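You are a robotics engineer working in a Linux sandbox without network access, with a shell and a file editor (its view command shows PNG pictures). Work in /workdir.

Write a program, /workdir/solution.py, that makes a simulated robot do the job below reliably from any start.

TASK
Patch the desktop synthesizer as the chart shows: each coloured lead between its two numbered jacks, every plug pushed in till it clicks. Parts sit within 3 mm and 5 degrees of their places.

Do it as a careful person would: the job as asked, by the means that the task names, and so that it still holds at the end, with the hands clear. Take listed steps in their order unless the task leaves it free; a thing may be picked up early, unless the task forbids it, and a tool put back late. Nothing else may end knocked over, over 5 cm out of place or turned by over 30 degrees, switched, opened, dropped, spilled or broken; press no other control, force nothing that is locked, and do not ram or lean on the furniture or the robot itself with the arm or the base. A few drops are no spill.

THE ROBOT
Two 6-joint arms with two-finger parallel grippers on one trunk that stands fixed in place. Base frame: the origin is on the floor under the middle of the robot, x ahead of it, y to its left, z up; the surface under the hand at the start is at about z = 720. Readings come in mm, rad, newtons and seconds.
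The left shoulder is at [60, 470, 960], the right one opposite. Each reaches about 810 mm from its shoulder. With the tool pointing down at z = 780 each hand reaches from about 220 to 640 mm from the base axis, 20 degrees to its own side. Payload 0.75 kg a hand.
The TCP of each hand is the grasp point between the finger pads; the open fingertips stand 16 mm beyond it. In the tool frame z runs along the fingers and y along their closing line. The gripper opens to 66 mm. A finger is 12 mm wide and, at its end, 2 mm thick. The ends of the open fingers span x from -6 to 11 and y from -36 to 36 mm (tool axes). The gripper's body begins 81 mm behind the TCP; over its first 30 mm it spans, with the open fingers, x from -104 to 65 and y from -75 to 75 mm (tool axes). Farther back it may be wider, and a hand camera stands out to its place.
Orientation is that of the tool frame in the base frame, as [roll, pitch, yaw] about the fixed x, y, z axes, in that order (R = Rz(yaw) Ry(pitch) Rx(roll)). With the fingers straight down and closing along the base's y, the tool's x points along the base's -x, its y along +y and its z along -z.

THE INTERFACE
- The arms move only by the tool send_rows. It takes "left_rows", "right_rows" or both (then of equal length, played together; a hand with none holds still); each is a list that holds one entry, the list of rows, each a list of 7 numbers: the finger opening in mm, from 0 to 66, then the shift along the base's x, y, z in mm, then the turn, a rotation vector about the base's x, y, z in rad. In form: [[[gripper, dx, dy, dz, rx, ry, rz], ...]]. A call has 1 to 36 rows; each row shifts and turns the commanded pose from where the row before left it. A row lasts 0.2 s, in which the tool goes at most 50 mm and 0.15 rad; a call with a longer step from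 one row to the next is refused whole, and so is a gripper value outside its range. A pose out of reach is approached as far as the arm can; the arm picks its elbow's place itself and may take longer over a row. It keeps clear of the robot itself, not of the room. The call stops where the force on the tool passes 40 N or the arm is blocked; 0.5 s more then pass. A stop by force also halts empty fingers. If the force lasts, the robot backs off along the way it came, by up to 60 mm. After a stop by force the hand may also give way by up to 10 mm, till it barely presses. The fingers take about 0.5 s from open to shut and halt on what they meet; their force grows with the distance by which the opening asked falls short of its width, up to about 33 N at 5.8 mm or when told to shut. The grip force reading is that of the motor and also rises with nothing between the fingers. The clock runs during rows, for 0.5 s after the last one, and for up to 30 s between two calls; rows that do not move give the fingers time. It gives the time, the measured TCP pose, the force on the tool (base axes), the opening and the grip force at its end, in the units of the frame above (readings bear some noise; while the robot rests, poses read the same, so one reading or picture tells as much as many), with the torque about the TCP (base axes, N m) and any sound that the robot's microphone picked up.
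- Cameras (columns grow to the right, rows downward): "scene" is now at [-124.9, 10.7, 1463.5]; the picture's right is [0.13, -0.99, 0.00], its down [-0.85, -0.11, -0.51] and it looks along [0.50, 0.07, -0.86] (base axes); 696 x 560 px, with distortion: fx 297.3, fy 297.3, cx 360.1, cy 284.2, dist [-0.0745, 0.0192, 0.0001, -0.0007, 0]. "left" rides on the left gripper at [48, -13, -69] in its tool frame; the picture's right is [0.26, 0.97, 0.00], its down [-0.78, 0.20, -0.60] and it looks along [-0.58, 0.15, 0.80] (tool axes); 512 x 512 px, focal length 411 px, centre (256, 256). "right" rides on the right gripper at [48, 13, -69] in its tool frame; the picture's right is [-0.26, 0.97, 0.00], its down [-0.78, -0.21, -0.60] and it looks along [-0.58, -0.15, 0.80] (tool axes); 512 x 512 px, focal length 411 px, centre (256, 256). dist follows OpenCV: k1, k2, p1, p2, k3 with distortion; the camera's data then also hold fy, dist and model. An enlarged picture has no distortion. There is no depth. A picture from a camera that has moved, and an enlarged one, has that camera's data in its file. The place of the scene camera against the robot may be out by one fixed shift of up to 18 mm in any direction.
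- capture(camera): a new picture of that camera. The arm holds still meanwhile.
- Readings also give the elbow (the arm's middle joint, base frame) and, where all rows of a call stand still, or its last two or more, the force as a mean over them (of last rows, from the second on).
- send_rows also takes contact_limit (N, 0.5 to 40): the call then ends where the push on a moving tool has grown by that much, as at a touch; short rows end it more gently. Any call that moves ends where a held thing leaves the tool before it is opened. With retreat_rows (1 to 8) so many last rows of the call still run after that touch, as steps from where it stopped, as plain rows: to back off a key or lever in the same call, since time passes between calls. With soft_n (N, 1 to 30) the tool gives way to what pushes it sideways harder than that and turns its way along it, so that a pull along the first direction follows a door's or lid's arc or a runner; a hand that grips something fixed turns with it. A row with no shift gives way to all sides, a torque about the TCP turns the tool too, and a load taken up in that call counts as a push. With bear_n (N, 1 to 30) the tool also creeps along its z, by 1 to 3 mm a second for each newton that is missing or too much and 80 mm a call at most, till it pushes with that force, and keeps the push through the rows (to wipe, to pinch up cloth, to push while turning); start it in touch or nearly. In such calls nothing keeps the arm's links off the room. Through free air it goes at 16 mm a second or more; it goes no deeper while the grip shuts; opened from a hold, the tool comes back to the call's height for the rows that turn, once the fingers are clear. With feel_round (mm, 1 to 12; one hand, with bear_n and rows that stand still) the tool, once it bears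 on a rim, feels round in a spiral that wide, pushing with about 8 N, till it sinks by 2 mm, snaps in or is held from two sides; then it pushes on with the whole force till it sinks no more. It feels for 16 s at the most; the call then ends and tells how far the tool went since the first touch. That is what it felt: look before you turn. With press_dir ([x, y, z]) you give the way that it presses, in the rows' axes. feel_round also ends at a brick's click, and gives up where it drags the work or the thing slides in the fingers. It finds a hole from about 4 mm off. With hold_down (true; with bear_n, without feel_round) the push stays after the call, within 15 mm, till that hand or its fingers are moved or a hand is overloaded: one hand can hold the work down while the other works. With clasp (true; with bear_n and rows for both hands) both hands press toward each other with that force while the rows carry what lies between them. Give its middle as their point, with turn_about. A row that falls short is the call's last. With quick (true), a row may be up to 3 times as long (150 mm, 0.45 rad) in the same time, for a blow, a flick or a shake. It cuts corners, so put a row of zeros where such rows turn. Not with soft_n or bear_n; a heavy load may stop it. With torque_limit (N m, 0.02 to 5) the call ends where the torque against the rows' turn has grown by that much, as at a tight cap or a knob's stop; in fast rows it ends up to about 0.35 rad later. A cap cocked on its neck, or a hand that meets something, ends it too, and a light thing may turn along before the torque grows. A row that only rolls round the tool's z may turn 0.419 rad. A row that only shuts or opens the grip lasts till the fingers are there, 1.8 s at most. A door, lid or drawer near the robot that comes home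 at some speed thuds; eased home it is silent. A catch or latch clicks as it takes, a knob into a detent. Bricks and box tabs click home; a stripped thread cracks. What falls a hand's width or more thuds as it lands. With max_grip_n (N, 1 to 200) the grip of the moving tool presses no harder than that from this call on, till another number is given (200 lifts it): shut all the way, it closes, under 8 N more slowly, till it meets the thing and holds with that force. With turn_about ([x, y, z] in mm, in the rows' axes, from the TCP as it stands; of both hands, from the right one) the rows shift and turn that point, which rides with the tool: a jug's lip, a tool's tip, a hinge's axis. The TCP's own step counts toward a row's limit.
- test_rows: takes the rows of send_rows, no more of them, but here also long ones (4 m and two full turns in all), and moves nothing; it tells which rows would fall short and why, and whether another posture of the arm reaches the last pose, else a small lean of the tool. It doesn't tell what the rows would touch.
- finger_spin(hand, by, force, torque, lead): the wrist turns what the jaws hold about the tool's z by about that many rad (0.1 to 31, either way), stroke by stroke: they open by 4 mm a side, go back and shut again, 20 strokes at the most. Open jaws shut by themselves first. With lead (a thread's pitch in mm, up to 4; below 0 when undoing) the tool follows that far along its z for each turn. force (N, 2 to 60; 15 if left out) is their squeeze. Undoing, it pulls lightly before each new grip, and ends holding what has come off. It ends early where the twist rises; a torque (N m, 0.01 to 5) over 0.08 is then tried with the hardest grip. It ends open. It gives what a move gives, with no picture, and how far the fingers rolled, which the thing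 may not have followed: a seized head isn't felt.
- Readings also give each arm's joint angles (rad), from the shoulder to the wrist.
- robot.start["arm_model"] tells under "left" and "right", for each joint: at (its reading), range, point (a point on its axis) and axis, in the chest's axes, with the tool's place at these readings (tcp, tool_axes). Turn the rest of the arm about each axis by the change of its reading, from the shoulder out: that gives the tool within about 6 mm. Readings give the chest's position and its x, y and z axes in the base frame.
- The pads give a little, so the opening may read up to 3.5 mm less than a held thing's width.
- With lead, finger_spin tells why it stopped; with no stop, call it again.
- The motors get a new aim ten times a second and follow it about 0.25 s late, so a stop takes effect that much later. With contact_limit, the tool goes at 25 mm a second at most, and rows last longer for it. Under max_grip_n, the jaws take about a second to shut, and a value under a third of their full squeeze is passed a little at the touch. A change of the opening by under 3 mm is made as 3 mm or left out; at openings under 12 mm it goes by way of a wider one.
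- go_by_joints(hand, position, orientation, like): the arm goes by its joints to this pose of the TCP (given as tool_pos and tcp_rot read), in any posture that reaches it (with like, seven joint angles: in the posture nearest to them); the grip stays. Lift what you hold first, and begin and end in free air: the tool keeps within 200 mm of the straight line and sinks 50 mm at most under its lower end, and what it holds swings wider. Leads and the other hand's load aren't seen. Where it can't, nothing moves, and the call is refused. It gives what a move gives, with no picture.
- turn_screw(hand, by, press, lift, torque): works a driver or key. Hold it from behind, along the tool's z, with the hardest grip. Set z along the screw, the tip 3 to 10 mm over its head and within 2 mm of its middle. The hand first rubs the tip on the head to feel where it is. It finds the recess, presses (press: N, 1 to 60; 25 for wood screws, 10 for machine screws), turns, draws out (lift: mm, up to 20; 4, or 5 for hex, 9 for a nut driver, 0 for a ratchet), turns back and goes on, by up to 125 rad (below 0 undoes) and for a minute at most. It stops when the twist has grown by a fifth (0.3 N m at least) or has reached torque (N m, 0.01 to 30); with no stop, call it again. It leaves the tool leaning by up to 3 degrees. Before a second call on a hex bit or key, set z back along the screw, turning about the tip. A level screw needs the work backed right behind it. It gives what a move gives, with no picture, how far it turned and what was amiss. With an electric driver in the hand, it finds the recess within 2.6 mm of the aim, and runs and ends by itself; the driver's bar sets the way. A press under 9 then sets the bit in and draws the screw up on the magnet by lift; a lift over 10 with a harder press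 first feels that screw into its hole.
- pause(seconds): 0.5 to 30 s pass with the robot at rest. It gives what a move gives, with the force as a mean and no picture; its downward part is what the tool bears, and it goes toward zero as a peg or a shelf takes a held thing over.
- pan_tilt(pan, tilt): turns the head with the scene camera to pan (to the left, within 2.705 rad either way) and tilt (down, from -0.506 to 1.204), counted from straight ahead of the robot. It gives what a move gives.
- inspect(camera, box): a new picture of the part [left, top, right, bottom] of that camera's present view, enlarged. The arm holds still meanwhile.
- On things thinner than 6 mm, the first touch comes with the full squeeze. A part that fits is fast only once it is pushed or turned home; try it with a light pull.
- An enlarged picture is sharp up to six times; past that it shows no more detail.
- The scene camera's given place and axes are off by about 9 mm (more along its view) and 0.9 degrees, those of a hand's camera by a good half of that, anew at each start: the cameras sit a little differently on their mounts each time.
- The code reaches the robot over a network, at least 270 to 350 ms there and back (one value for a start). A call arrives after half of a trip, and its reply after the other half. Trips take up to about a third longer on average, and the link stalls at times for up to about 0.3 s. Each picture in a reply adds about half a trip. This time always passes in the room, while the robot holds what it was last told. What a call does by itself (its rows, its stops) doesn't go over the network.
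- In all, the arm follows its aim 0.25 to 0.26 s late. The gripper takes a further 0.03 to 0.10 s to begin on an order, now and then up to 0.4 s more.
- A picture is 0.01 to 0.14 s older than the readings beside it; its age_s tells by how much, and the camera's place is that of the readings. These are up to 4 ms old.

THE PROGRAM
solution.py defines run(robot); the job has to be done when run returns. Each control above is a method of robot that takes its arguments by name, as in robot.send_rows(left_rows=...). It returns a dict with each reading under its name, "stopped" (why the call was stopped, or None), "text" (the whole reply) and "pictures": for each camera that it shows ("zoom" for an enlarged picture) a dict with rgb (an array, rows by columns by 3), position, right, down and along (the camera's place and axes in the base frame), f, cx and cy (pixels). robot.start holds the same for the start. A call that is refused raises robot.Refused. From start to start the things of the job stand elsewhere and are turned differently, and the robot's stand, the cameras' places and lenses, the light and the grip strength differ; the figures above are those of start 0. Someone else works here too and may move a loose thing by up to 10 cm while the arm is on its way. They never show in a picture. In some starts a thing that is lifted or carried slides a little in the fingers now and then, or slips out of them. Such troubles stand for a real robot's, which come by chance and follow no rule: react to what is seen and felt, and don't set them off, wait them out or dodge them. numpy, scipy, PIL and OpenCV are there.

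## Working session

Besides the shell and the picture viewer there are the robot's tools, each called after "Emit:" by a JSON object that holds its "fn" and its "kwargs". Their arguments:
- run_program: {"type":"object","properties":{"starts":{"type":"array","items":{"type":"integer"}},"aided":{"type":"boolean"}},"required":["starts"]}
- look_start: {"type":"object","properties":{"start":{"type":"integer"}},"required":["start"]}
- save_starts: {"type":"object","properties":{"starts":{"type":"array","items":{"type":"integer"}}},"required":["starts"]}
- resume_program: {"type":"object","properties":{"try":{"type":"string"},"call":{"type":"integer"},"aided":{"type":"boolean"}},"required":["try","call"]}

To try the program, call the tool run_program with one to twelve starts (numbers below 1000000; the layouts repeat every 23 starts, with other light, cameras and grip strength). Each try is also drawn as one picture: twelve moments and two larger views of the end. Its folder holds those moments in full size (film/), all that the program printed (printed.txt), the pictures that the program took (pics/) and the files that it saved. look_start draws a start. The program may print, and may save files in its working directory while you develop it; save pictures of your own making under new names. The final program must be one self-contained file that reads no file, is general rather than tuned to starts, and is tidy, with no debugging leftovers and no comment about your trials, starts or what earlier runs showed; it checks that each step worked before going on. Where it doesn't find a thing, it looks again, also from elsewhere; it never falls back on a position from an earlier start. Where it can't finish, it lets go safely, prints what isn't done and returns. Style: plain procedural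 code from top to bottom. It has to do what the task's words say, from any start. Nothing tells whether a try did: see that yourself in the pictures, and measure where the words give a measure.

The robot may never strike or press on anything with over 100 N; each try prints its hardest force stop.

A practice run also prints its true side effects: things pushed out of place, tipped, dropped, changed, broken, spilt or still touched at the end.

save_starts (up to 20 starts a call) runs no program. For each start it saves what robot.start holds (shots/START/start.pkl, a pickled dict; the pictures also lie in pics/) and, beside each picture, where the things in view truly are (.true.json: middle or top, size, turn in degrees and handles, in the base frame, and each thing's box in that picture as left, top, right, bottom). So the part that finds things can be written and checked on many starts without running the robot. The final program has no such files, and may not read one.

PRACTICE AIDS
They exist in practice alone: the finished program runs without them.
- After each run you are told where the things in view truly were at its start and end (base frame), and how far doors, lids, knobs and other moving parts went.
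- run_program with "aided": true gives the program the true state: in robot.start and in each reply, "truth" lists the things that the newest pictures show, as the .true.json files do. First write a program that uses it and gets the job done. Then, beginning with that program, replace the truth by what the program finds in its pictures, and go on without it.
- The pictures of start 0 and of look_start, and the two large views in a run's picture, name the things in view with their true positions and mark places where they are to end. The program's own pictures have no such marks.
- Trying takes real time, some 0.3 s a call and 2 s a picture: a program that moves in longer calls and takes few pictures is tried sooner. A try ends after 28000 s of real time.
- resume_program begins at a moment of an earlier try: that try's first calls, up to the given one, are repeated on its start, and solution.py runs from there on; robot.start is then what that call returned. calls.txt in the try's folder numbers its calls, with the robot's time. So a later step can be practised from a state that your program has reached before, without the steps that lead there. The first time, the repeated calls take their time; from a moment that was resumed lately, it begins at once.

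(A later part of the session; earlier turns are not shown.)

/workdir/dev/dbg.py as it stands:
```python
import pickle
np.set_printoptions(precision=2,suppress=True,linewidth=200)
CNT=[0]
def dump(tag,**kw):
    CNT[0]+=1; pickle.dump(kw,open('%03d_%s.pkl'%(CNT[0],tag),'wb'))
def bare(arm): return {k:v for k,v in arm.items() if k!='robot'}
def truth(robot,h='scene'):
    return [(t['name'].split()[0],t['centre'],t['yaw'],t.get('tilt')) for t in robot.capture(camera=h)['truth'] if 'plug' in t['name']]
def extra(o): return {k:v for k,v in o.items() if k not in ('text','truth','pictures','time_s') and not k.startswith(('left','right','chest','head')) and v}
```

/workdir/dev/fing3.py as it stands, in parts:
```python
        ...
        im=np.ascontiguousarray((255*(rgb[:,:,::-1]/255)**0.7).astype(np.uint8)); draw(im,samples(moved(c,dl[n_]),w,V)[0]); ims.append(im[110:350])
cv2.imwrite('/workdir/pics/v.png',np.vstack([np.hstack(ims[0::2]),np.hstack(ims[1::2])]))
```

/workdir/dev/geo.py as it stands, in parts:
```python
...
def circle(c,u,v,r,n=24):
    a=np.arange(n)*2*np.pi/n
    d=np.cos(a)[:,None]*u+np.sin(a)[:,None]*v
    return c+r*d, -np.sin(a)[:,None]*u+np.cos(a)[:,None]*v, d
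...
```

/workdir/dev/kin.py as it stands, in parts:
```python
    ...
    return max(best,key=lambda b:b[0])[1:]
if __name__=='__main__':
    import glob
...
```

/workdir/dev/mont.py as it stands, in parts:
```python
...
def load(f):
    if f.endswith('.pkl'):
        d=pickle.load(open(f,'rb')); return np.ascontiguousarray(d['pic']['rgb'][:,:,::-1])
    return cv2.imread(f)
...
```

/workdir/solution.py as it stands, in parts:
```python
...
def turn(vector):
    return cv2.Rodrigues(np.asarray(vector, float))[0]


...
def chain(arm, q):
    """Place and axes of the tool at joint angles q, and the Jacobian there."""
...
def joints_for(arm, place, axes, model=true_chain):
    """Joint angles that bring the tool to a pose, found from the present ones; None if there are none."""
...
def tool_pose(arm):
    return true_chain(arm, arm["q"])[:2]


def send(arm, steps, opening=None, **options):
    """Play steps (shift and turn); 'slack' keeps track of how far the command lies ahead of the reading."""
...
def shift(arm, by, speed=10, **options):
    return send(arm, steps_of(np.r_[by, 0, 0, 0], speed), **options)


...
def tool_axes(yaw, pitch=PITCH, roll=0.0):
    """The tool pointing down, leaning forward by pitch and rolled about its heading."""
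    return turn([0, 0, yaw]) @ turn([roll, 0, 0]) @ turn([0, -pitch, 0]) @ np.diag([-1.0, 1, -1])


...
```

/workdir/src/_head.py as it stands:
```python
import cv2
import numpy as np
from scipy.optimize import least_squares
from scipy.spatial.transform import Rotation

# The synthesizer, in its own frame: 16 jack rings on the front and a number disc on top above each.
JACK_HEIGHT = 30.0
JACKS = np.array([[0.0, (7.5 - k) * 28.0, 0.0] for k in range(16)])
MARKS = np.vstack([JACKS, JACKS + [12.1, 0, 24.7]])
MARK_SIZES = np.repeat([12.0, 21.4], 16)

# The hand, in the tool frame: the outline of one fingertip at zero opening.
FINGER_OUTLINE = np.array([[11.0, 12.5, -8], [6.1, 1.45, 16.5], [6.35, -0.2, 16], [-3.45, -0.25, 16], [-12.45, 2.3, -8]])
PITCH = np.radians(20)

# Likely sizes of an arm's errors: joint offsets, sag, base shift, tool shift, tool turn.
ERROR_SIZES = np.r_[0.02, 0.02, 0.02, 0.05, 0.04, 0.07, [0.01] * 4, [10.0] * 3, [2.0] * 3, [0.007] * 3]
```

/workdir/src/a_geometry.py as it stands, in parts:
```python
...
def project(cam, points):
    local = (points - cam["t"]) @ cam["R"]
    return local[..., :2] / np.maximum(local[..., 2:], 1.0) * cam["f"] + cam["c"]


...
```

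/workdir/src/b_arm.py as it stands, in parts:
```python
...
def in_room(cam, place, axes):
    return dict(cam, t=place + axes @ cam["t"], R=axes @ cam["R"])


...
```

```bash
cd /workdir && cat > dev/t2.py <<'EOF'
def run(robot):
    d=pickle.load(open('/workdir/runs/012_start0/008_state.pkl','rb')) if False else STATE
    arm=dict(d['arm'],robot=robot); tip=d['tip']; J=d['J']
    def rep(tag,o):
        p,Rt=tool_pose(arm); print(tag,p+Rt@tip-J,Rotation.from_matrix(Rt@tool_axes(0).T).as_rotvec(degrees=True),arm['force'],arm['width'],extra(o)); 
    for n in (5,10,15,20,25,30):
        o=send(arm,[np.zeros(6)]*10,bear_n=n,press_dir=[1,0,0]); rep('bear %d'%n,o); print(o['text'][:700] if n in(5,30) else '', truth(robot,'left')[2])
    o=shift(arm,[-3,0,0]); rep('pull',o); print(truth(robot,'left')[2])
    o=shift(arm,[-3,0,0]); rep('pull',o); print(truth(robot,'left')[2])
    for i in range(6):
        o=shift(arm,[-3,0,0]); rep('pull',o); print(truth(robot,'left')[2])
EOF
python3 - <<'EOF'
import pickle,base64
d=pickle.load(open('/workdir/runs/012_start0/008_state.pkl','rb')); d.pop('cam')
open('/workdir/dev/state.py','w').write('import base64,pickle\nSTATE=pickle.loads(base64.b64decode(%r))\n'%base64.b64encode(pickle.dumps(d)))
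EOF
cat src/_head.py src/[a-c]_*.py dev/dbg.py dev/state.py dev/t2.py > solution.py
```

```text
(no output)
```

Emit:
{"fn": "resume_program", "kwargs": {"try": "012_start0", "call": 61, "aided": true}}

```text
start 0: the program ran to its end; ended at 117 s after 28 calls; force stops 2, the hardest at 40 N; side effects: sy red a is still touched; picture: runs/013_start0/film.png
truly, at the start (base frame, mm): yellow synth plug middle [354.0, 422.0, 754.0], turned -90.0 degrees; yellow synth plug middle [354.0, 358.0, 754.0], turned -90.0 degrees; red synth plug middle [354.0, 182.0, 754.0], turned -90.0 degrees; red synth plug middle [354.0, 118.0, 754.0], turned -90.0 degrees; blue synth plug middle [354.0, 302.0, 754.0], turned -90.0 degrees; blue synth plug middle [354.0, 238.0, 754.0], turned -90.0 degrees; green synth plug middle [354.0, -58.0, 754.0], turned -90.0 degrees; green synth plug middle [354.0, -122.0, 754.0], turned -90.0 degrees; orange synth plug middle [354.0, 62.0, 754.0], turned -90.0 degrees; orange synth plug middle [354.0, -2.0, 754.0], turned -90.0 degrees; purple synth plug middle [354.0, -298.0, 754.0], turned -90.0 degrees; purple synth plug middle [354.0, -362.0, 754.0], turned -90.0 degrees; white synth plug middle [354.0, -178.0, 754.0], turned -90.0 degrees; white synth plug middle [354.0, -242.0, 754.0], turned -90.0 degrees; green synth lead middle [270.0, -90.0, 751.0]; white synth lead middle [270.0, -210.0, 751.0]
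truly, at the end (base frame, mm): yellow synth plug middle [354.0, 422.0, 754.0], turned -90.0 degrees; yellow synth plug middle [354.0, 358.0, 754.0], turned -90.0 degrees; red synth plug middle [382.0, 184.0, 773.0], turned -90.0 degrees; red synth plug middle [356.0, 117.0, 754.0], turned -100.0 degrees; blue synth plug middle [354.0, 302.0, 754.0], turned -90.0 degrees; blue synth plug middle [354.0, 238.0, 754.0], turned -90.0 degrees; green synth plug middle [354.0, -58.0, 754.0], turned -90.0 degrees; green synth plug middle [354.0, -122.0, 754.0], turned -90.0 degrees; orange synth plug middle [354.0, 62.0, 754.0], turned -90.0 degrees; orange synth plug middle [354.0, -2.0, 754.0], turned -90.0 degrees; purple synth plug middle [354.0, -298.0, 754.0], turned -90.0 degrees; purple synth plug middle [354.0, -362.0, 754.0], turned -90.0 degrees; white synth plug middle [354.0, -178.0, 754.0], turned -90.0 degrees; white synth plug middle [354.0, -242.0, 754.0], turned -90.0 degrees; red synth lead middle [287.0, 169.0, 756.0]; blue synth lead middle [269.0, 270.0, 751.0]
p); the commanded pose is now the measured one'}
 ('red', [408.0, 184.0, 777.0], -89.0, 93)
bear 30 [13.12  1.29 -6.67] [3.1  3.71 0.46] [ 8.2 -7.4 -0.1] 10.6 {'stopped': 'stopped in row 6 (left hand): the force on the tool passed its limit at 40 N (the readings are from after the stop); the commanded pose is now the measured one', 'stops so far': '2, the hardest at 40 N', 'stopped in row 6 (left hand)': 'the force on the tool passed its limit at 40 N (the readings are from after the stop); the commanded pose is now the measured one'}
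time_s: 100.3
left_tool_pos: [411.7, 183.9, 786.2]
left_tcp_rot: [3.098, 0.286, -3.101]
left_wrist_force: [8.2, -7.4, -0.1]
left_mean force: [-16.95, 11.38, 9.56]
left_ft_torque: [0.23, 0.36, 0.17]
left_gripper_width: 10.6
left_gripper_force: 33.0
left_joint angles: [0.787, 0.538, 0.0, 1.806, -0.391, 0.67, 1.126]
left_elbow: [204.9, 324.9, 1187.1]
right_tool_pos: [328.2, -380.2, 1004.1]
right_tcp_rot: [3.135, -0.005, 3.138]
right_wrist_force: [0.6, 0.5, -0.2]
right_mean force: [0.4, 0.27, -0.04]
right_ft_torque: [0.0, 0.01, -0.03]
right_gripper_width: 66.0
right_gripper_force: 0.1
right_joint angles: [0.318, -0.229, 0.0, 2.007, 0.009, 1.367, 0.318]
right_elbow: [50.1, -473.0, 1265.9]
left jo ('red', [408.0, 184.0, 777.0], -89.0, 93)
pull [13.09  1.28 -6.55] [2.89 3.42 0.34] [ 12.2 -10.3  -3.6] 10.6 {'stops so far': '2, the hardest at 40 N'}
('red', [408.0, 184.0, 777.0], -90.0, 93)
pull [13.05  1.38 -6.36] [2.84 3.19 0.38] [ 15.7 -11.6  -6.2] 10.6 {'stops so far': '2, the hardest at 40 N'}
('red', [408.0, 184.0, 777.0], -90.0, 93)
pull [12.93  1.49 -6.14] [2.63 2.89 0.09] [ 20.3 -14.8  -9. ] 10.6 {'stops so far': '2, the hardest at 40 N'}
('red', [408.0, 184.0, 777.0], -91.0, 93)
pull [13.09  1.37 -6.14] [2.59 2.66 0.07] [ 22.4 -16.4 -10.7] 10.6 {'stops so far': '2, the hardest at 40 N'}
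('red', [408.0, 184.0, 777.0], -91.0, 93)
pull [-2.17 -0.41 -8.81] [ 3.23  3.59 -0.25] [ 6.2 -6.5 -6.5] 10.6 {'stops so far': '2, the hardest at 40 N'}
('red', [392.0, 182.0, 775.0], -91.0, 92)
pull [ -6.88   1.15 -11.27] [3.37 4.01 0.2 ] [ 9.1 -8.2 -6.2] 10.6 {'stops so far': '2, the hardest at 40 N'}
('red', [388.0, 184.0, 773.0], -91.0, 91)
pull [-10.31   2.95 -11.51] [3.59 4.13 0.27] [ 8.3 -9.6 -6.9] 10.6 {'stops so far': '2, the hardest at 40 N'}
('red', [384.0, 185.0, 772.0], -90.0, 91)
pull [-12.28   2.11 -10.76] [3.6  4.01 0.15] [ 8.  -8.  -6.1] 10.6 {'stops so far': '2, the hardest at 40 N'}
('red', [382.0, 184.0, 773.0], -90.0, 91)
```

```bash
cd /workdir && cut -c1-700 runs/013_start0/printed.txt | grep -v '^right_\|^left_'
```

```text
bear 5 [ 4.31  0.89 -0.3 ] [ 0.85  0.43 -0.01] [-13.1  10.6   3. ] 10.6 {}
time_s: 85.7
left ('red', [404.0, 184.0, 778.0], -90.0, 90)
bear 10 [ 7.01  0.56 -0.58] [1.12 0.84 0.26] [-17.5  11.9   5.2] 10.6 {}
 ('red', [407.0, 184.0, 778.0], -89.0, 89)
bear 15 [ 8.39  0.31 -2.3 ] [1.53 1.37 0.12] [-24.3  15.2  11.3] 10.6 {}
 ('red', [407.0, 184.0, 777.0], -89.0, 93)
bear 20 [ 8.81  0.52 -3.05] [1.79 1.72 0.21] [-30.2  20.1  14.8] 10.6 {}
 ('red', [408.0, 184.0, 777.0], -89.0, 94)
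bear 25 [ 9.15  0.86 -3.15] [1.89 1.95 0.24] [ 0.1 -1.5  1.5] 10.6 {'stopped': 'stopped in row 2 (left hand): the force on the tool passed its limit at 40 N (the readings are from after the stop); the commanded pose is now the measured one', 'stops so far': '1, the hardest at 40 N', 'stopped in row 2 (left hand)': 'the force on the tool passed its limit at 40 N (the readings are from after the stop); the commanded pose is now the measured one'}
 ('red', [408.0, 184.0, 777.0], -89.0, 93)
bear 30 [13.12  1.29 -6.67] [3.1  3.71 0.46] [ 8.2 -7.4 -0.1] 10.6 {'stopped': 'stopped in row 6 (left hand): the force on the tool passed its limit at 40 N (the readings are from after the stop); the commanded pose is now the measured one', 'stops so far': '2, the hardest at 40 N', 'stopped in row 6 (left hand)': 'the force on the tool passed its limit at 40 N (the readings are from after the stop); the commanded pose is now the measured one'}
time_s: 100.3
left jo ('red', [408.0, 184.0, 777.0], -89.0, 93)
pull [13.09  1.28 -6.55] [2.89 3.42 0.34] [ 12.2 -10.3  -3.6] 10.6 {'stops so far': '2, the hardest at 40 N'}
('red', [408.0, 184.0, 777.0], -90.0, 93)
pull [13.05  1.38 -6.36] [2.84 3.19 0.38] [ 15.7 -11.6  -6.2] 10.6 {'stops so far': '2, the hardest at 40 N'}
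('red', [408.0, 184.0, 777.0], -90.0, 93)
pull [12.93  1.49 -6.14] [2.63 2.89 0.09] [ 20.3 -14.8  -9. ] 10.6 {'stops so far': '2, the hardest at 40 N'}
('red', [408.0, 184.0, 777.0], -91.0, 93)
pull [13.09  1.37 -6.14] [2.59 2.66 0.07] [ 22.4 -16.4 -10.7] 10.6 {'stops so far': '2, the hardest at 40 N'}
('red', [408.0, 184.0, 777.0], -91.0, 93)
pull [-2.17 -0.41 -8.81] [ 3.23  3.59 -0.25] [ 6.2 -6.5 -6.5] 10.6 {'stops so far': '2, the hardest at 40 N'}
('red', [392.0, 182.0, 775.0], -91.0, 92)
pull [ -6.88   1.15 -11.27] [3.37 4.01 0.2 ] [ 9.1 -8.2 -6.2] 10.6 {'stops so far': '2, the hardest at 40 N'}
('red', [388.0, 184.0, 773.0], -91.0, 91)
pull [-10.31   2.95 -11.51] [3.59 4.13 0.27] [ 8.3 -9.6 -6.9] 10.6 {'stops so far': '2, the hardest at 40 N'}
('red', [384.0, 185.0, 772.0], -90.0, 91)
pull [-12.28   2.11 -10.76] [3.6  4.01 0.15] [ 8.  -8.  -6.1] 10.6 {'stops so far': '2, the hardest at 40 N'}
('red', [382.0, 184.0, 773.0], -90.0, 91)
```

```bash
cd /workdir && cat > dev/mont.py <<'EOF'
import sys,cv2,numpy as np,pickle,os
def load(f):
    if f.endswith('.pkl'):
        d=pickle.load(open(f,'rb')); return np.ascontiguousarray((d['pic'] if 'pic' in d else d['cam'])['rgb'][:,:,::-1])
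    return cv2.imread(f)
def mont(files,out='/workdir/pics/v.png',cols=3,size=512,label=True):
    ims=[]
    for f in files:
        im=load(f) if isinstance(f,str) else f
        s=size/max(im.shape[:2]); im=cv2.resize(im,None,fx=s,fy=s,interpolation=cv2.INTER_AREA)
        c=np.zeros((size,size,3),np.uint8); c[:im.shape[0],:im.shape[1]]=im[:size,:size]
        if label and isinstance(f,str): cv2.putText(c,os.path.basename(f)[:-4],(4,size-6),0,0.5,(0,255,255),1)
        ims.append(c)
    while len(ims)%cols: ims.append(np.zeros_like(ims[0]))
    cv2.imwrite(out,np.vstack([np.hstack(ims[i:i+cols]) for i in range(0,len(ims),cols)]))
if __name__=='__main__':
    mont(sys.argv[3:],'/workdir/pics/v.png',int(sys.argv[1]),int(sys.argv[2]))
EOF
python3 dev/mont.py 3 512 runs/012_start0/00[2346]*.pkl runs/012_start0/009*.pkl runs/012_start0/010*.pkl; grep -rl -i click runs/*/printed.txt runs/*/calls.txt
```

```text
(no output)
```

View /workdir/pics/v.png

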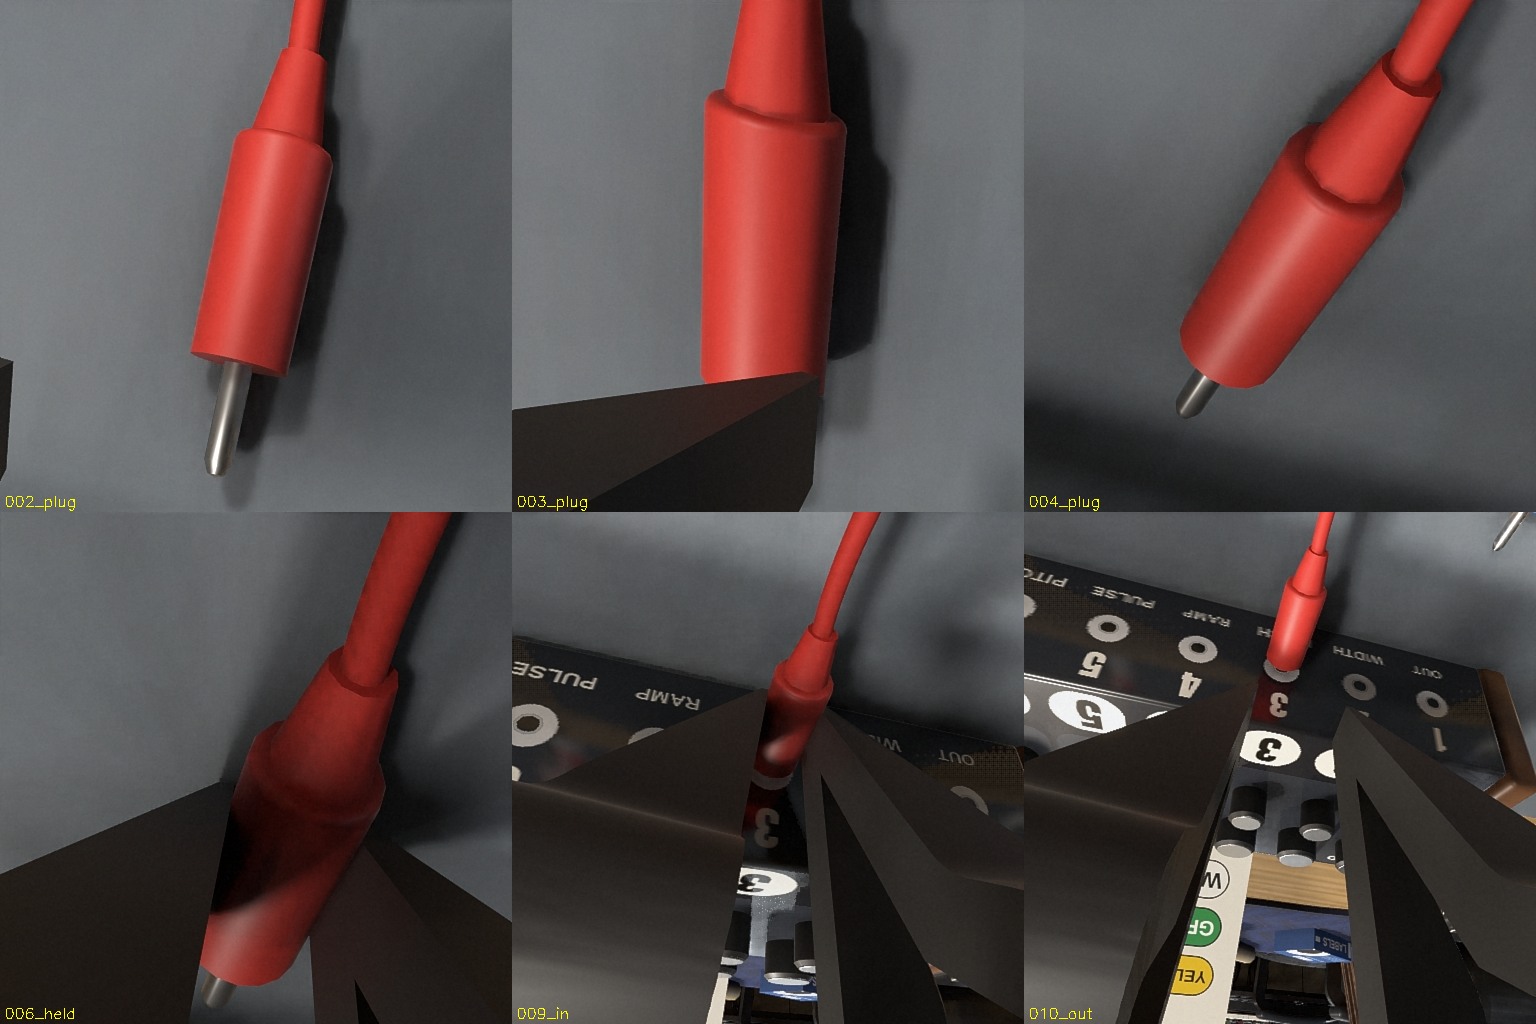

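```bash
cd /workdir && cat > dev/lib.py <<'EOF'
import glob,pickle,os,sys
os.environ['OMP_NUM_THREADS']='1'
_src=open('/workdir/src/_head.py').read()+''.join(open(f).read()+'\n\n' for f in sorted(glob.glob('/workdir/src/[a-y]_*.py')))
open('/tmp/all_src.py','w').write(_src)
exec(compile(_src,'/tmp/all_src.py','exec'))
np.set_printoptions(precision=2,suppress=True,linewidth=200)
sys.path.insert(0,'/workdir/dev')
from mont import mont
def draw(im,p,col=(0,255,0),r=10):
    for q in np.asarray(p).reshape(-1,2):
        if np.all(np.abs(q)<5000): cv2.circle(im,(int(round(q[0]*16)),int(round(q[1]*16))),r,col,-1,cv2.LINE_AA,4)
def bgr(cam): return np.ascontiguousarray(cam['rgb'][:,:,::-1])
def ld(f): return pickle.load(open(f,'rb'))
EOF
cat > dev/p1.py <<'EOF'
exec(open('/workdir/dev/lib.py').read())
ims=[]
for f in ['002_plug','003_plug','004_plug','010_out']:
    d=ld('runs/012_start0/%s.pkl'%f); arm=d['arm']; cam=in_room(d['cam'],*tool_pose(arm))
    P=np.array([354,182,754.]) if 'plug' in f else np.array([408,184,777.])
    im=bgr(cam)
    if 'out' in f:
        c=project(cam,P).astype(int); s=4
        im=cv2.resize(im[max(c[1]-70,0):c[1]+70,c[0]-70:c[0]+70],None,fx=s,fy=s,interpolation=cv2.INTER_CUBIC); cam=dict(cam,f=cam['f']*s,c=(cam['c']-[c[0]-70,max(c[1]-70,0)]+0.5)*s-0.5)
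        a=np.linspace(0,6.28,30); draw(im,project(cam,np.array([425,184,778.])+6*np.c_[0*a,np.cos(a),np.sin(a)]),(255,255,0))
    a=np.linspace(0,6.28,30)
    for x,r in [(25,1),(12,6),(-12,6),(-25,2.8)]:
        draw(im,project(cam,P+np.c_[0*a+x,r*np.cos(a),r*np.sin(a)]))
    ims.append(im)
mont(ims,cols=2,size=640)
EOF
python3 dev/p1.py
```

```text
(no output)
```

View /workdir/pics/v.png

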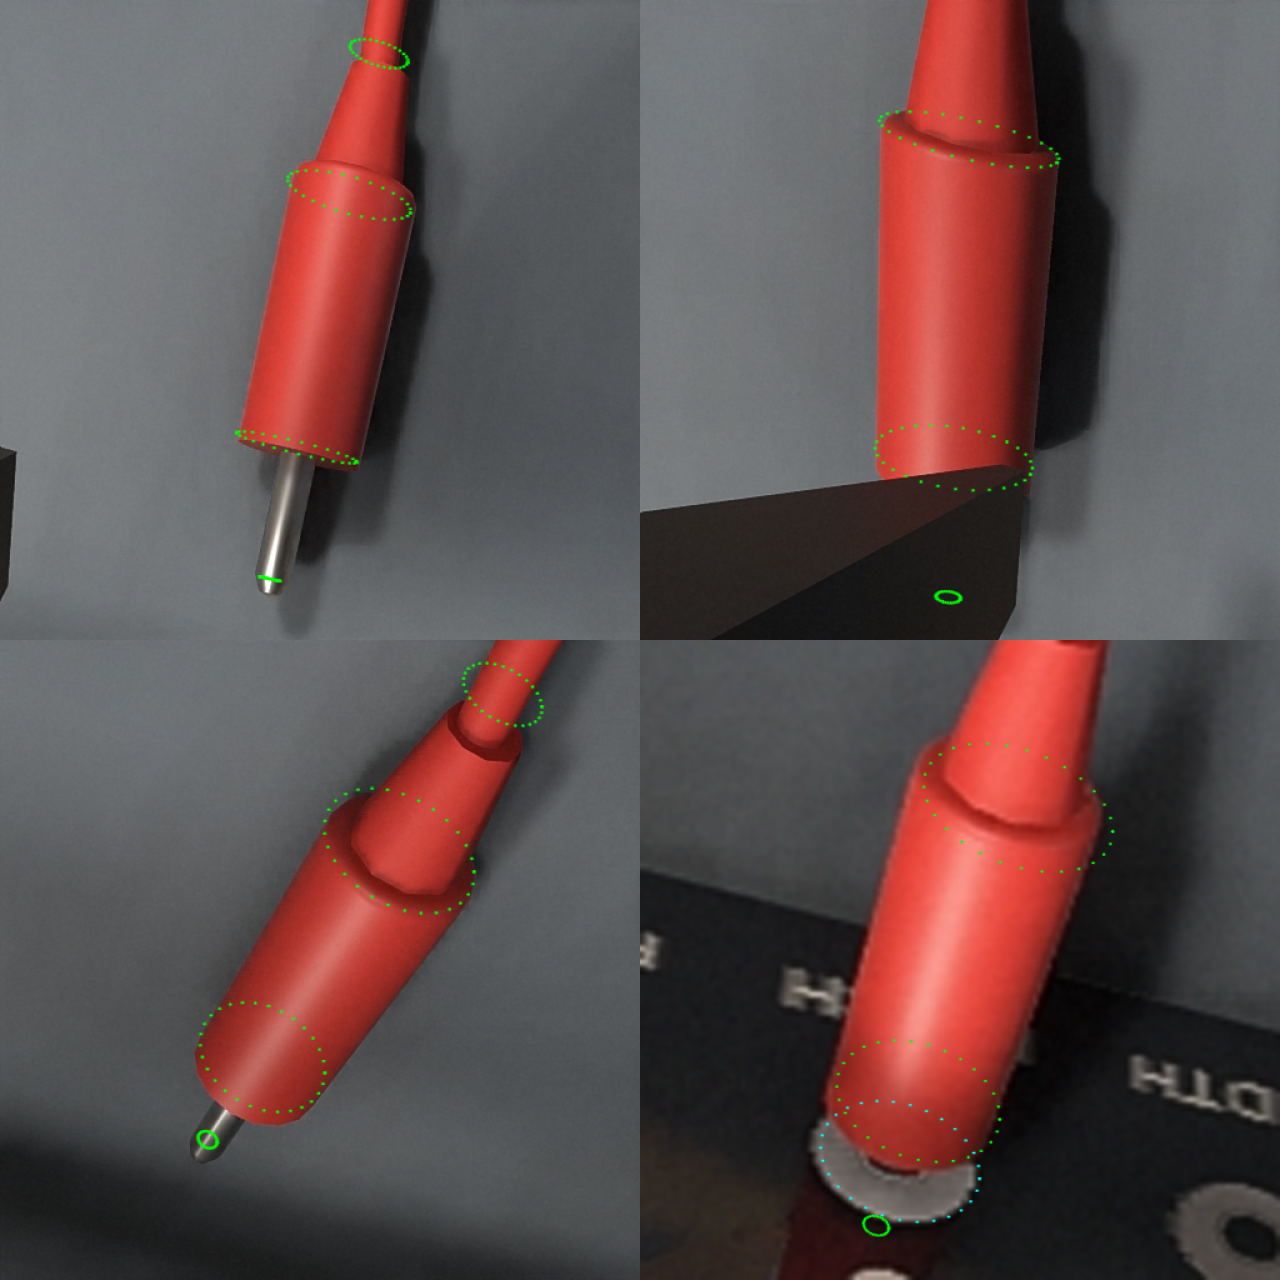

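```bash
cd /workdir && cat > dev/t2.py <<'EOF'
def run(robot):
    d=STATE
    arm=dict(d['arm'],robot=robot); tip=d['tip']; J=d['J']; log=[]
    def rep(tag,o):
        p,Rt=tool_pose(arm); print(tag,p+Rt@tip-J,Rotation.from_matrix(Rt@tool_axes(0).T).as_rotvec(degrees=True),arm['force'],arm['width'],extra(o))
        qc=joints_for(arm,arm['read'][0]+arm['slack'][:3],turn(arm['slack'][3:])@arm['read'][1],model=chain)
        log.append(dict(q=arm['q'].copy(),qc=qc,F=np.array(o['left_mean force']),F1=arm['force'],T=np.array(o['left_ft_torque']),Jac=chain(arm,arm['q'])[2]))
    Z=[np.zeros(6)]*3
    for i in range(8):
        o=send(arm,[np.array([2.,0,0,0,0,0])]+Z); rep('in',o)
    rng=np.random.default_rng(0)
    for i in range(16):
        s=rng.normal(size=6)*[2,3,4,.03,.03,.03]
        o=send(arm,[s]+Z); rep('a',o); o=send(arm,[-s]+Z); rep('b',o)
    print(o['text']); print(o.keys())
    print([t for t in robot.capture(camera='scene')['truth'] if 'plug' not in t['name']])
    dump('log',log=log)
EOF
cat src/_head.py src/[a-c]_*.py dev/dbg.py dev/state.py dev/t2.py > solution.py
```

```text
(no output)
```

Emit:
{"fn": "resume_program", "kwargs": {"try": "012_start0", "call": 61, "aided": true}}

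```text
start 0: the program ran to its end; ended at 152 s after 41 calls; force stops 0; side effects: sy red a is still touched; picture: runs/014_start0/film.png
truly, at the start (base frame, mm): yellow synth plug middle [354.0, 422.0, 754.0], turned -90.0 degrees; yellow synth plug middle [354.0, 358.0, 754.0], turned -90.0 degrees; red synth plug middle [354.0, 182.0, 754.0], turned -90.0 degrees; red synth plug middle [354.0, 118.0, 754.0], turned -90.0 degrees; blue synth plug middle [354.0, 302.0, 754.0], turned -90.0 degrees; blue synth plug middle [354.0, 238.0, 754.0], turned -90.0 degrees; green synth plug middle [354.0, -58.0, 754.0], turned -90.0 degrees; green synth plug middle [354.0, -122.0, 754.0], turned -90.0 degrees; orange synth plug middle [354.0, 62.0, 754.0], turned -90.0 degrees; orange synth plug middle [354.0, -2.0, 754.0], turned -90.0 degrees; purple synth plug middle [354.0, -298.0, 754.0], turned -90.0 degrees; purple synth plug middle [354.0, -362.0, 754.0], turned -90.0 degrees; white synth plug middle [354.0, -178.0, 754.0], turned -90.0 degrees; white synth plug middle [354.0, -242.0, 754.0], turned -90.0 degrees; green synth lead middle [270.0, -90.0, 751.0]; white synth lead middle [270.0, -210.0, 751.0]
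truly, at the end (base frame, mm): yellow synth plug middle [354.0, 422.0, 754.0], turned -90.0 degrees; yellow synth plug middle [354.0, 358.0, 754.0], turned -90.0 degrees; red synth plug middle [407.0, 184.0, 778.0], turned -89.0 degrees; red synth plug middle [355.0, 117.0, 754.0], turned -95.0 degrees; blue synth plug middle [354.0, 302.0, 754.0], turned -90.0 degrees; blue synth plug middle [354.0, 238.0, 754.0], turned -90.0 degrees; green synth plug middle [354.0, -58.0, 754.0], turned -90.0 degrees; green synth plug middle [354.0, -122.0, 754.0], turned -90.0 degrees; orange synth plug middle [354.0, 62.0, 754.0], turned -90.0 degrees; orange synth plug middle [354.0, -2.0, 754.0], turned -90.0 degrees; purple synth plug middle [354.0, -298.0, 754.0], turned -90.0 degrees; purple synth plug middle [354.0, -362.0, 754.0], turned -90.0 degrees; white synth plug middle [354.0, -178.0, 754.0], turned -90.0 degrees; white synth plug middle [354.0, -242.0, 754.0], turned -90.0 degrees; red synth lead middle [302.0, 169.0, 759.0]; slate patch board middle [370.0, 30.0, 734.0], turned -90.0 degrees
[ 0.61  1.21 -0.61] [-1.   0.5 -6.4] 10.6 {}
b [ 8.06  0.85 -0.9 ] [0.73 0.65 0.46] [-3.8  1.8  3.1] 10.6 {}
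a [ 8.4   0.59 -1.54] [-2.31  0.53  0.76] [-1.1 -3.7  2.4] 10.6 {}
b [ 8.24  0.75 -1.05] [ 0.8   0.31 -0.26] [-10.4   9.1  -0.7] 10.6 {}
a [ 8.26  0.61 -1.26] [-0.49  0.08  1.79] [ 2.3 -6.2 -4.2] 10.6 {}
b [ 8.04  0.88 -1.15] [ 0.64  0.3  -0.32] [-9.   8.1 -1.8] 10.6 {}
a [ 8.4   0.59 -1.23] [-0.26 -0.42 -2.26] [ 4.7 -8.6 -2.2] 10.6 {}
b [ 8.14  0.75 -0.65] [ 0.75  0.3  -0.45] [-7.9  8.7 -2. ] 10.6 {}
a [7.88 1.52 1.54] [ 2.61 -1.01  1.6 ] [-1.3  2.6 -7.8] 10.6 {}
b [ 8.27  0.73 -0.86] [1.29 0.56 0.55] [-3.9 -1.6  4.1] 10.6 {}
a [ 8.31  0.74 -0.89] [-0.13  0.38  0.96] [ 1.9 -6.8  0.7] 10.6 {}
b [ 8.14  0.84 -0.65] [0.37 0.29 0.21] [-8.8  8.1 -1.4] 10.6 {}
time_s: 151.2
left_tool_pos: [405.9, 184.3, 790.8]
left_tcp_rot: [-3.133, 0.344, -3.089]
left_wrist_force: [-8.8, 8.1, -1.4]
left_mean force: [-8.38, 7.3, -1.63]
left_ft_torque: [-0.39, 0.1, -0.03]
left_gripper_width: 10.6
left_gripper_force: 32.8
left_joint angles: [0.801, 0.492, 0.0, 1.89, -0.475, 0.574, 1.23]
left_elbow: [194.9, 330.9, 1196.1]
right_tool_pos: [328.0, -379.8, 1004.5]
right_tcp_rot: [3.133, -0.005, 3.138]
right_wrist_force: [0.2, 0.8, 0.0]
right_mean force: [0.02, 0.48, -0.11]
right_ft_torque: [-0.02, -0.01, -0.01]
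right_gripper_width: 66.0
right_gripper_force: 0.0
right_joint angles: [0.318, -0.23, 0.0, 2.007, 0.009, 1.367, 0.318]
right_elbow: [49.9, -473.0, 1265.8]
left joints allow a turn about the tool's z of: [4.189, -1.745]
chest position: [0.1, 0.1, 960.0]
chest axes: [[1.0, 0.0, 0.0], [0.0, 1.0, 0.0], [0.0, 0.0, 1.0]]
head pan, tilt: [0.129, 1.038]
dict_keys(['stopped', 'text', 'time_s', 'left_tool_pos', 'left_tcp_rot', 'left_wrist_force', 'left_mean force', 'left_ft_torque', 'left_gripper_width', 'left_gripper_force', 'left_joint angles', 'left_elbow', 'right_tool_pos', 'right_tcp_rot', 'right_wrist_force', 'right_mean force', 'right_ft_torque', 'right_gripper_width', 'right_gripper_force', 'right_joint angles', 'right_elbow', "left joints allow a turn about the tool's z of", 'chest position', 'chest axes', 'head pan, tilt', 'truth', 'pictures'])
[{'name': 'red synth lead', 'centre': [302.0, 169.0, 759.0], 'corners': [[384.0, 183.0, 778.0], [264.0, 194.0, 754.0], [254.0, 154.0, 750.0], [332.0, 119.0, 754.0]], 'top_z': 778.0}, {'name': 'slate patch board', 'centre': [370.0, 30.0, 734.0], 'size': [840.0, 320.0, 28.0], 'yaw': -90.0, 'tilt': 0, 'foot_top_z': [720.0, 748.0]}]
```

```bash
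cd /workdir && cat > dev/k1.py <<'EOF'
exec(open('/workdir/dev/lib.py').read())
log=ld('runs/014_start0/001_log.pkl')['log']
E=np.array([l['qc']-l['q'] for l in log]); 
T=np.array([l['Jac'].T@np.r_[l['F']/1000,l['T']] for l in log])
for j in range(6):
    A=np.c_[E[:,j],np.ones(len(E))]; c=np.linalg.lstsq(A,T[:,j],rcond=None)[0]; print(j,c,(A@c-T[:,j]).std(),T[:,j].std(),E[:,j].std())
A=np.c_[E,np.ones(len(E))]; c=np.linalg.lstsq(A,T,rcond=None)[0]; print(c.T,(A@c-T).std(0))
print(log[0]['Jac'])
for l,e,t in list(zip(log,E,T))[:10]: print(e*1000,t,l['F'],l['T'])
EOF
python3 dev/k1.py; head -12 runs/014_start0/printed.txt
```

```text
0 [-93.71  -0.74] 0.46725304212780566 0.6749551025461763 0.005197470105758972
1 [55.87  0.71] 1.9162745147868006 1.938792539991046 0.005273861392519001
2 [-441.95   -8.35] 1.1120909055532688 2.7824412579432494 0.0057710611410396444
3 [-9.82  0.53] 0.20313195181815707 0.21183209466492253 0.006118250248690239
4 [38.39  1.03] 1.00778508358298 1.0666908228484149 0.009106730114325867
5 [-2.64 -0.02] 0.10554734639334683 0.1076914989167701 0.008108201535164594
[[ -53.6   -22.11   36.3     1.04  -22.03   -4.83    0.74]
 [  -7.59  -87.87 -159.53  -13.37  131.63   12.94   -2.5 ]
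 [   1.66   86.81 -396.5   -15.93   -1.52   22.54   -7.18]
 [ -18.15    5.47  -22.04  -23.7    11.21   -8.46   -0.34]
 [  11.67   56.46 -175.03   -4.84  -48.93    6.49   -3.26]
 [  -2.75    0.61   11.52  -13.7     5.34   -9.06    0.21]] [0.24 0.64 1.   0.09 0.37 0.07]
[[-285.5  -115.37 -277.93  -95.27  -64.02   -0.05]
 [-334.6   124.72  300.47  -36.03  188.21    0.14]
 [  -0.   -436.79 -246.37  -34.97  -20.18   -0.02]
 [   0.      0.73    0.73   -0.46    0.88   -0.34]
 [   0.      0.68    0.68    0.5     0.34   -0.01]
 [  -1.      0.      0.      0.74    0.32    0.94]]
[ -6.97   2.65 -22.28   9.77   6.69 -11.39] [ 0.08  1.79  2.12  0.21  0.49 -0.06] [-2.86  2.6  -3.09] [-0.18 -0.12 -0.13]
[ -5.64   5.03 -21.95   7.52   4.74  -7.52] [-0.13  1.69  2.92  0.22  0.9  -0.09] [-4.61  4.89 -2.  ] [-0.27 -0.18 -0.2 ]
[ -8.84   8.6  -26.84   8.48   6.01 -11.66] [-0.02  1.95  3.72  0.35  1.24 -0.11] [-6.32  6.06 -1.7 ] [-0.28 -0.1  -0.22]
[-11.92  10.29 -30.75   9.64   5.54 -16.08] [ 0.01  1.87  5.23  0.53  2.09 -0.09] [-10.27   9.19   0.44] [-0.23 -0.13 -0.18]
[-13.57   8.8  -27.66   6.93   0.44 -16.82] [ 0.07  1.53  5.59  0.6   2.35 -0.06] [-11.84  10.24   1.84] [-0.25 -0.16 -0.16]
[-15.04   9.53 -28.89   4.41  -0.55 -17.14] [ 0.18  1.41  6.11  0.7   2.68 -0.02] [-13.56  11.17   2.86] [-0.21 -0.17 -0.1 ]
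[-16.41  11.36 -31.93   6.62  -1.49 -19.62] [ 0.48  1.25  5.65  0.67  2.63 -0.06] [-12.98   9.62   3.24] [ 0.04 -0.05 -0.05]
[-15.59  10.68 -30.42   2.    -1.69 -17.6 ] [ 0.22  1.    6.34  0.73  2.91 -0.04] [-14.84  12.09   4.37] [-0.24 -0.14 -0.13]
[-15.61   2.92 -27.75   3.14  -1.49 -17.34] [ 0.45  2.01  4.39  0.62  2.   -0.02] [-8.7   5.61  0.05] [0.34 0.12 0.11]
[-16.06   8.25 -27.32   7.2   -5.23 -24.08] [0.41 0.94 4.85 0.69 2.42 0.05] [-11.46   8.05   3.43] [0.14 0.06 0.1 ]
in [-3.04  1.15 -1.27] [ 0.82  0.14 -0.14] [-2.6  2.8 -3.6] 10.6 {}
in [-0.63  1.44 -0.27] [ 0.82  0.14 -0.14] [-4.7  4.6 -3. ] 10.6 {}
in [-0.33  1.11  0.13] [ 0.76  0.14 -0.16] [-7.6  6.2 -2.2] 10.6 {}
in [-0.04  1.14 -0.1 ] [ 0.82  0.2  -0.14] [-9.8  9.1 -0.5] 10.6 {}
in [ 1.53  0.73 -0.25] [0.92 0.32 0.01] [-11.5  10.7   2.2] 10.6 {}
in [ 2.5   0.55 -0.4 ] [0.92 0.43 0.07] [-13.6  11.4   4.1] 10.6 {}
in [ 3.6   0.96 -0.3 ] [1.02 0.44 0.05] [-12.6   8.7   2.8] 10.6 {}
in [ 5.68  0.68 -0.45] [0.91 0.54 0.18] [-14.3  12.3   4.3] 10.6 {}
a [ 6.14  0.82 -0.32] [ 1.32 -0.23  0.73] [-6.6  2.6 -0.3] 10.6 {}
b [ 6.4   0.9  -0.61] [1.08 0.44 0.36] [-9.7  4.5  3.7] 10.6 {}
a [ 7.15  0.33 -2.32] [-0.85 -0.22  0.22] [-7.4 -0.6 10.3] 10.6 {}
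b [ 6.91  0.73 -1.8 ] [ 0.74  0.42 -0.28] [-10.7   8.3  -1.1] 10.6 {}
```

```bash
cd /workdir && cat >> dev/k1.py <<'EOF'
Q=np.array([l['q'] for l in log]); QC=np.array([l['qc'] for l in log])
for j in range(6):
    print('joint',j)
    print(np.array([(QC[:,j]-QC[0,j])*1000,(Q[:,j]-QC[0,j])*1000,E[:,j]*1000,T[:,j]*10]).round(0).astype(int))
EOF
python3 dev/k1.py | tail -30
```

```text
joint 0
[[  0  -4  -7 -11 -14 -18 -22 -25 -17 -25 -41 -25 -19 -25 -11 -25 -32 -25 -16 -25   9 -25 -45 -25 -48 -25  -6 -25 -26 -25 -57 -25 -28 -25 -42 -25   1 -25 -38 -25]
 [  7   2   2   1  -1  -3  -5  -9  -2  -9 -17 -13 -11 -12   8  -7 -14 -12  -9 -10  20  -9 -24 -15 -22 -12   2 -11 -22 -15 -32 -15 -15 -16 -22 -15   9 -11 -17 -16]
 [ -7  -6  -9 -12 -14 -15 -16 -16 -16 -16 -24 -12  -7 -13 -19 -18 -18 -13  -7 -15 -10 -16 -21 -10 -26 -13  -9 -14  -4 -10 -25 -11 -13 -10 -20 -10  -7 -14 -21  -9]
 [  1  -1   0   0   1   2   5   2   5   4  16   3   7   1   1  13  15   0  -2  10  -4  16   6  12  21  -1   4   4   2   4  18   0  10   2  15  -4  -3  13  16  -1]]
joint 1
[[  0   3   6   9  13  16  19  22  17  22  15  22  18  22  31  22  22  22  29  22  29  22  31  22  10  22  12  22   7  22  -2  22   0  22   0  22  26  22  15  22]
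 [ -3  -2  -2  -1   4   6   8  12  14  14   8  14   9  17  24  22  14  17  21  22  27  21  25  19  12  15  15  15  14  16   2  15  13  13   3  13  21  20  12  12]
 [  3   5   9  10   9  10  11  11   3   8   7   8   9   6   7   1   9   5   8   1   3   1   6   3  -2   7  -4   7  -7   6  -4   8 -13   9  -3  10   5   2   3  10]
 [ 18  17  19  19  15  14  12  10  20   9 -32  29 -34  27  24 -11 -32  29  30 -10  36 -16  29 -17  -8  25  13  11  29   3  -8  23  11  27  -2  26  38 -11 -17  24]]
joint 2
[[  0  -6 -12 -18 -24 -30 -37 -43 -40 -43  -8 -43  -5 -43 -50 -43 -24 -43 -54 -43 -57 -43 -78 -43 -25 -43 -18 -43 -49 -43  -8 -43 -28 -43   0 -43 -52 -43 -24 -43]
 [ 22  16  15  13   3  -2  -5 -12 -13 -16  10 -10  11 -15 -21 -22  -3 -15 -24 -24 -29 -24 -51 -23  -6 -13  -4 -13 -19 -20  12 -14  -8 -10  15 -12 -27 -27 -11 -11]
 [-22 -22 -27 -31 -28 -29 -32 -30 -28 -27 -19 -33 -15 -28 -30 -21 -21 -28 -30 -19 -28 -19 -28 -20 -19 -30 -15 -30 -30 -23 -20 -29 -20 -32 -15 -31 -25 -16 -13 -32]
 [ 21  29  37  52  56  61  57  63  44  49  -1  56 -15  58  43  -1   1  51  50  -4  46  -4  56 -15  -6  47   0  29  24  18 -11  50  -8  48 -27  47  32   1 -26  47]]
joint 3
[[  0   3   6   9  11  14  17  20 -11  20  -3  20 -19  20 -44  20   2  20  19  20 -75  20 103  20  43  20 -63  20  63  20  69  20  12  20  12  20 -49  20  36  20]
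 [-10  -5  -3  -1   5  10  11  18 -14  13   2  15 -22  17 -47   5   4  13  13  14 -78  12  95  29  35   5 -60   1  50  25  49  14  10  15   1  15 -47  17  22  16]
 [ 10   8   8  10   7   4   7   2   3   7  -5   5   3   3   4  16  -3   7   6   6   3   8   8  -9   8  15  -4  19  13  -5  19   6   2   5  11   5  -2   3  14   4]
 [  2   2   4   5   6   7   7   7   6   7   6   7   2   6   8   2   5   6   5   3   9   3   6   3   3   8   4   3   2   6   3   5   3   5   2   6   5   2   0   8]]
joint 4
[[  0   1   3   4   6   7   9  10  15  10 -59  10 -46  10  45  10 -36  10  37  10  70  10  57  10 -26  10   3  10  18  10 -59  10 -17  10 -45  10  67  10 -11  10]
 [ -7  -3  -3  -1   5   8  10  12  16  15 -39   0 -33   9  36  21 -17   7  25  21  57  20  53  15 -17   4   3   5   8  12 -54   3 -11  -2 -47   1  47  24  -5  -2]
 [  7   5   6   6   0  -1  -1  -2  -1  -5 -20  10 -12   2  10 -10 -19   3  12 -11  13 -10   4  -5  -9   6   0   5  10  -2  -5   7  -7  12   1   9  20 -14  -6  12]
 [  5   9  12  21  24  27  26  29  20  24   7  20   2  22  13   4   9  18  17   2  12   3  21  -3  -2  16  -5  10   7   8  -4  19  -6  16 -14  17   4   5 -10  17]]
joint 5
[[  0  -7 -13 -20 -26 -33 -39 -46  -4 -46 -20 -46   1 -46  16 -46 -16 -46 -33 -46  90 -46 -80 -46 -54 -46  20 -46 -90 -46 -73 -46  -3 -46 -74 -46  69 -46 -31 -46]
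 [ 11   1  -1  -4  -9 -16 -20 -28  14 -22  -6 -35  17 -36  22 -11  -3 -28 -26 -22  93 -19 -71 -35 -35 -21  29 -22 -79 -34 -44 -35  10 -37 -54 -40  55 -27 -19 -28]
 [-11  -8 -12 -16 -17 -17 -20 -18 -17 -24 -14 -11 -17 -10  -6 -35 -13 -18  -8 -24  -4 -26  -9 -11 -19 -25 -10 -24 -11 -11 -29 -10 -13  -9 -20  -5  13 -19 -12 -17]
 [ -1  -1  -1  -1  -1   0  -1   0   0   0   3  -1   2  -1   0   0   1   0  -2   1   1   0  -1   2   0   1   2   0  -1   2   1  -1   1  -1   1   0  -1   0   0   1]]
```

```bash
cd /workdir && cat > dev/t2.py <<'EOF'
def run(robot):
    d=STATE
    arm=dict(d['arm'],robot=robot); tip=d['tip']; J=d['J']; log=[]
    def rep(tag,o):
        p,Rt=tool_pose(arm); print(tag,p+Rt@tip-J,Rotation.from_matrix(Rt@tool_axes(0).T).as_rotvec(degrees=True),arm['force'],o['left_ft_torque'],truth(robot,'left')[2][1:],str(extra(o))[:300])
    Z=[np.zeros(6)]
    o=send(arm,Z*10,bear_n=8,press_dir=[1,0,0]); rep('bear',o)
    for n in (12,16,20,24,28):
        o=send(arm,Z*12,bear_n=n,press_dir=[1,0,0],soft_n=2); rep('bear soft %d'%n,o)
EOF
cat src/_head.py src/[a-c]_*.py dev/dbg.py dev/state.py dev/t2.py > solution.py
```

```text
(no output)
```

Emit:
{"fn": "resume_program", "kwargs": {"try": "012_start0", "call": 61, "aided": true}}

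```text
start 0: the program ran to its end; ended at 104 s after 12 calls; force stops 3, the hardest at 40 N; side effects: sy red a is still touched; picture: runs/015_start0/film.png
truly, at the start (base frame, mm): yellow synth plug middle [354.0, 422.0, 754.0], turned -90.0 degrees; yellow synth plug middle [354.0, 358.0, 754.0], turned -90.0 degrees; red synth plug middle [354.0, 182.0, 754.0], turned -90.0 degrees; red synth plug middle [354.0, 118.0, 754.0], turned -90.0 degrees; blue synth plug middle [354.0, 302.0, 754.0], turned -90.0 degrees; blue synth plug middle [354.0, 238.0, 754.0], turned -90.0 degrees; green synth plug middle [354.0, -58.0, 754.0], turned -90.0 degrees; green synth plug middle [354.0, -122.0, 754.0], turned -90.0 degrees; orange synth plug middle [354.0, 62.0, 754.0], turned -90.0 degrees; orange synth plug middle [354.0, -2.0, 754.0], turned -90.0 degrees; purple synth plug middle [354.0, -298.0, 754.0], turned -90.0 degrees; purple synth plug middle [354.0, -362.0, 754.0], turned -90.0 degrees; white synth plug middle [354.0, -178.0, 754.0], turned -90.0 degrees; white synth plug middle [354.0, -242.0, 754.0], turned -90.0 degrees; green synth lead middle [270.0, -90.0, 751.0]; white synth lead middle [270.0, -210.0, 751.0]
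truly, at the end (base frame, mm): yellow synth plug middle [354.0, 422.0, 754.0], turned -90.0 degrees; yellow synth plug middle [354.0, 358.0, 754.0], turned -90.0 degrees; red synth plug middle [412.0, 184.0, 778.0], turned -90.0 degrees; red synth plug middle [355.0, 116.0, 754.0], turned -96.0 degrees; blue synth plug middle [354.0, 302.0, 754.0], turned -90.0 degrees; blue synth plug middle [354.0, 238.0, 754.0], turned -90.0 degrees; green synth plug middle [354.0, -58.0, 754.0], turned -90.0 degrees; green synth plug middle [354.0, -122.0, 754.0], turned -90.0 degrees; orange synth plug middle [354.0, 62.0, 754.0], turned -90.0 degrees; orange synth plug middle [354.0, -2.0, 754.0], turned -90.0 degrees; purple synth plug middle [354.0, -298.0, 754.0], turned -90.0 degrees; purple synth plug middle [354.0, -362.0, 754.0], turned -90.0 degrees; white synth plug middle [354.0, -178.0, 754.0], turned -90.0 degrees; white synth plug middle [354.0, -242.0, 754.0], turned -90.0 degrees; red synth lead middle [304.0, 171.0, 759.0]; desktop synthesizer middle [475.0, 30.0, 781.0], turned -90.0 degrees
bear [ 6.04  0.75 -0.52] [1.01 0.72 0.05] [-17.3  12.5   4.8] [-0.23, -0.15, -0.08] ([406.0, 184.0, 778.0], -90.0, 89) {}
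bear soft 12 [ 7.96  0.36 -0.9 ] [ 1.16  1.12 -0.47] [-20.6   9.9   6.3] [-0.19, -0.15, -0.12] ([408.0, 184.0, 778.0], -90.0, 89) {}
bear soft 16 [12.45  0.33 -1.32] [ 1.37  1.63 -0.86] [-22.    8.3   6.9] [-0.03, -0.09, 0.03] ([412.0, 184.0, 778.0], -90.0, 90) {'heard': 'snap'}
bear soft 20 [12.47  0.37 -2.03] [ 1.73  2.83 -1.03] [-1.8  1.3  1.8] [-0.08, -0.21, -0.05] ([412.0, 184.0, 778.0], -90.0, 90) {'stopped': 'stopped in row 11 (left hand): the force on the tool passed its limit at 40 N (the readings are from after the stop); the commanded pose is now the measured one', 'stops so far': '1, the hardest at 40 N', 'stopped in row 11 (left hand)': 'the force on the tool passed its limit at 40 N (
bear soft 24 [13.97  0.56 -3.95] [ 3.12  5.55 -1.13] [ 4.  -4.2  3.1] [-0.02, 0.11, 0.14] ([412.0, 184.0, 778.0], -90.0, 91) {'stopped': 'stopped in row 11 (left hand): the force on the tool passed its limit at 40 N (the readings are from after the stop); the commanded pose is now the measured one', 'stops so far': '2, the hardest at 40 N', 'stopped in row 11 (left hand)': 'the force on the tool passed its limit at 40 N (
bear soft 28 [14.11  0.96 -4.89] [ 4.12  7.19 -0.46] [ 2.7 -4.4  5.3] [0.25, 0.26, 0.27] ([412.0, 184.0, 778.0], -90.0, 91) {'stopped': 'stopped in row 6 (left hand): the force on the tool passed its limit at 40 N (the readings are from after the stop); the commanded pose is now the measured one', 'stops so far': '3, the hardest at 40 N', 'stopped in row 6 (left hand)': 'the force on the tool passed its limit at 40 N (th
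```

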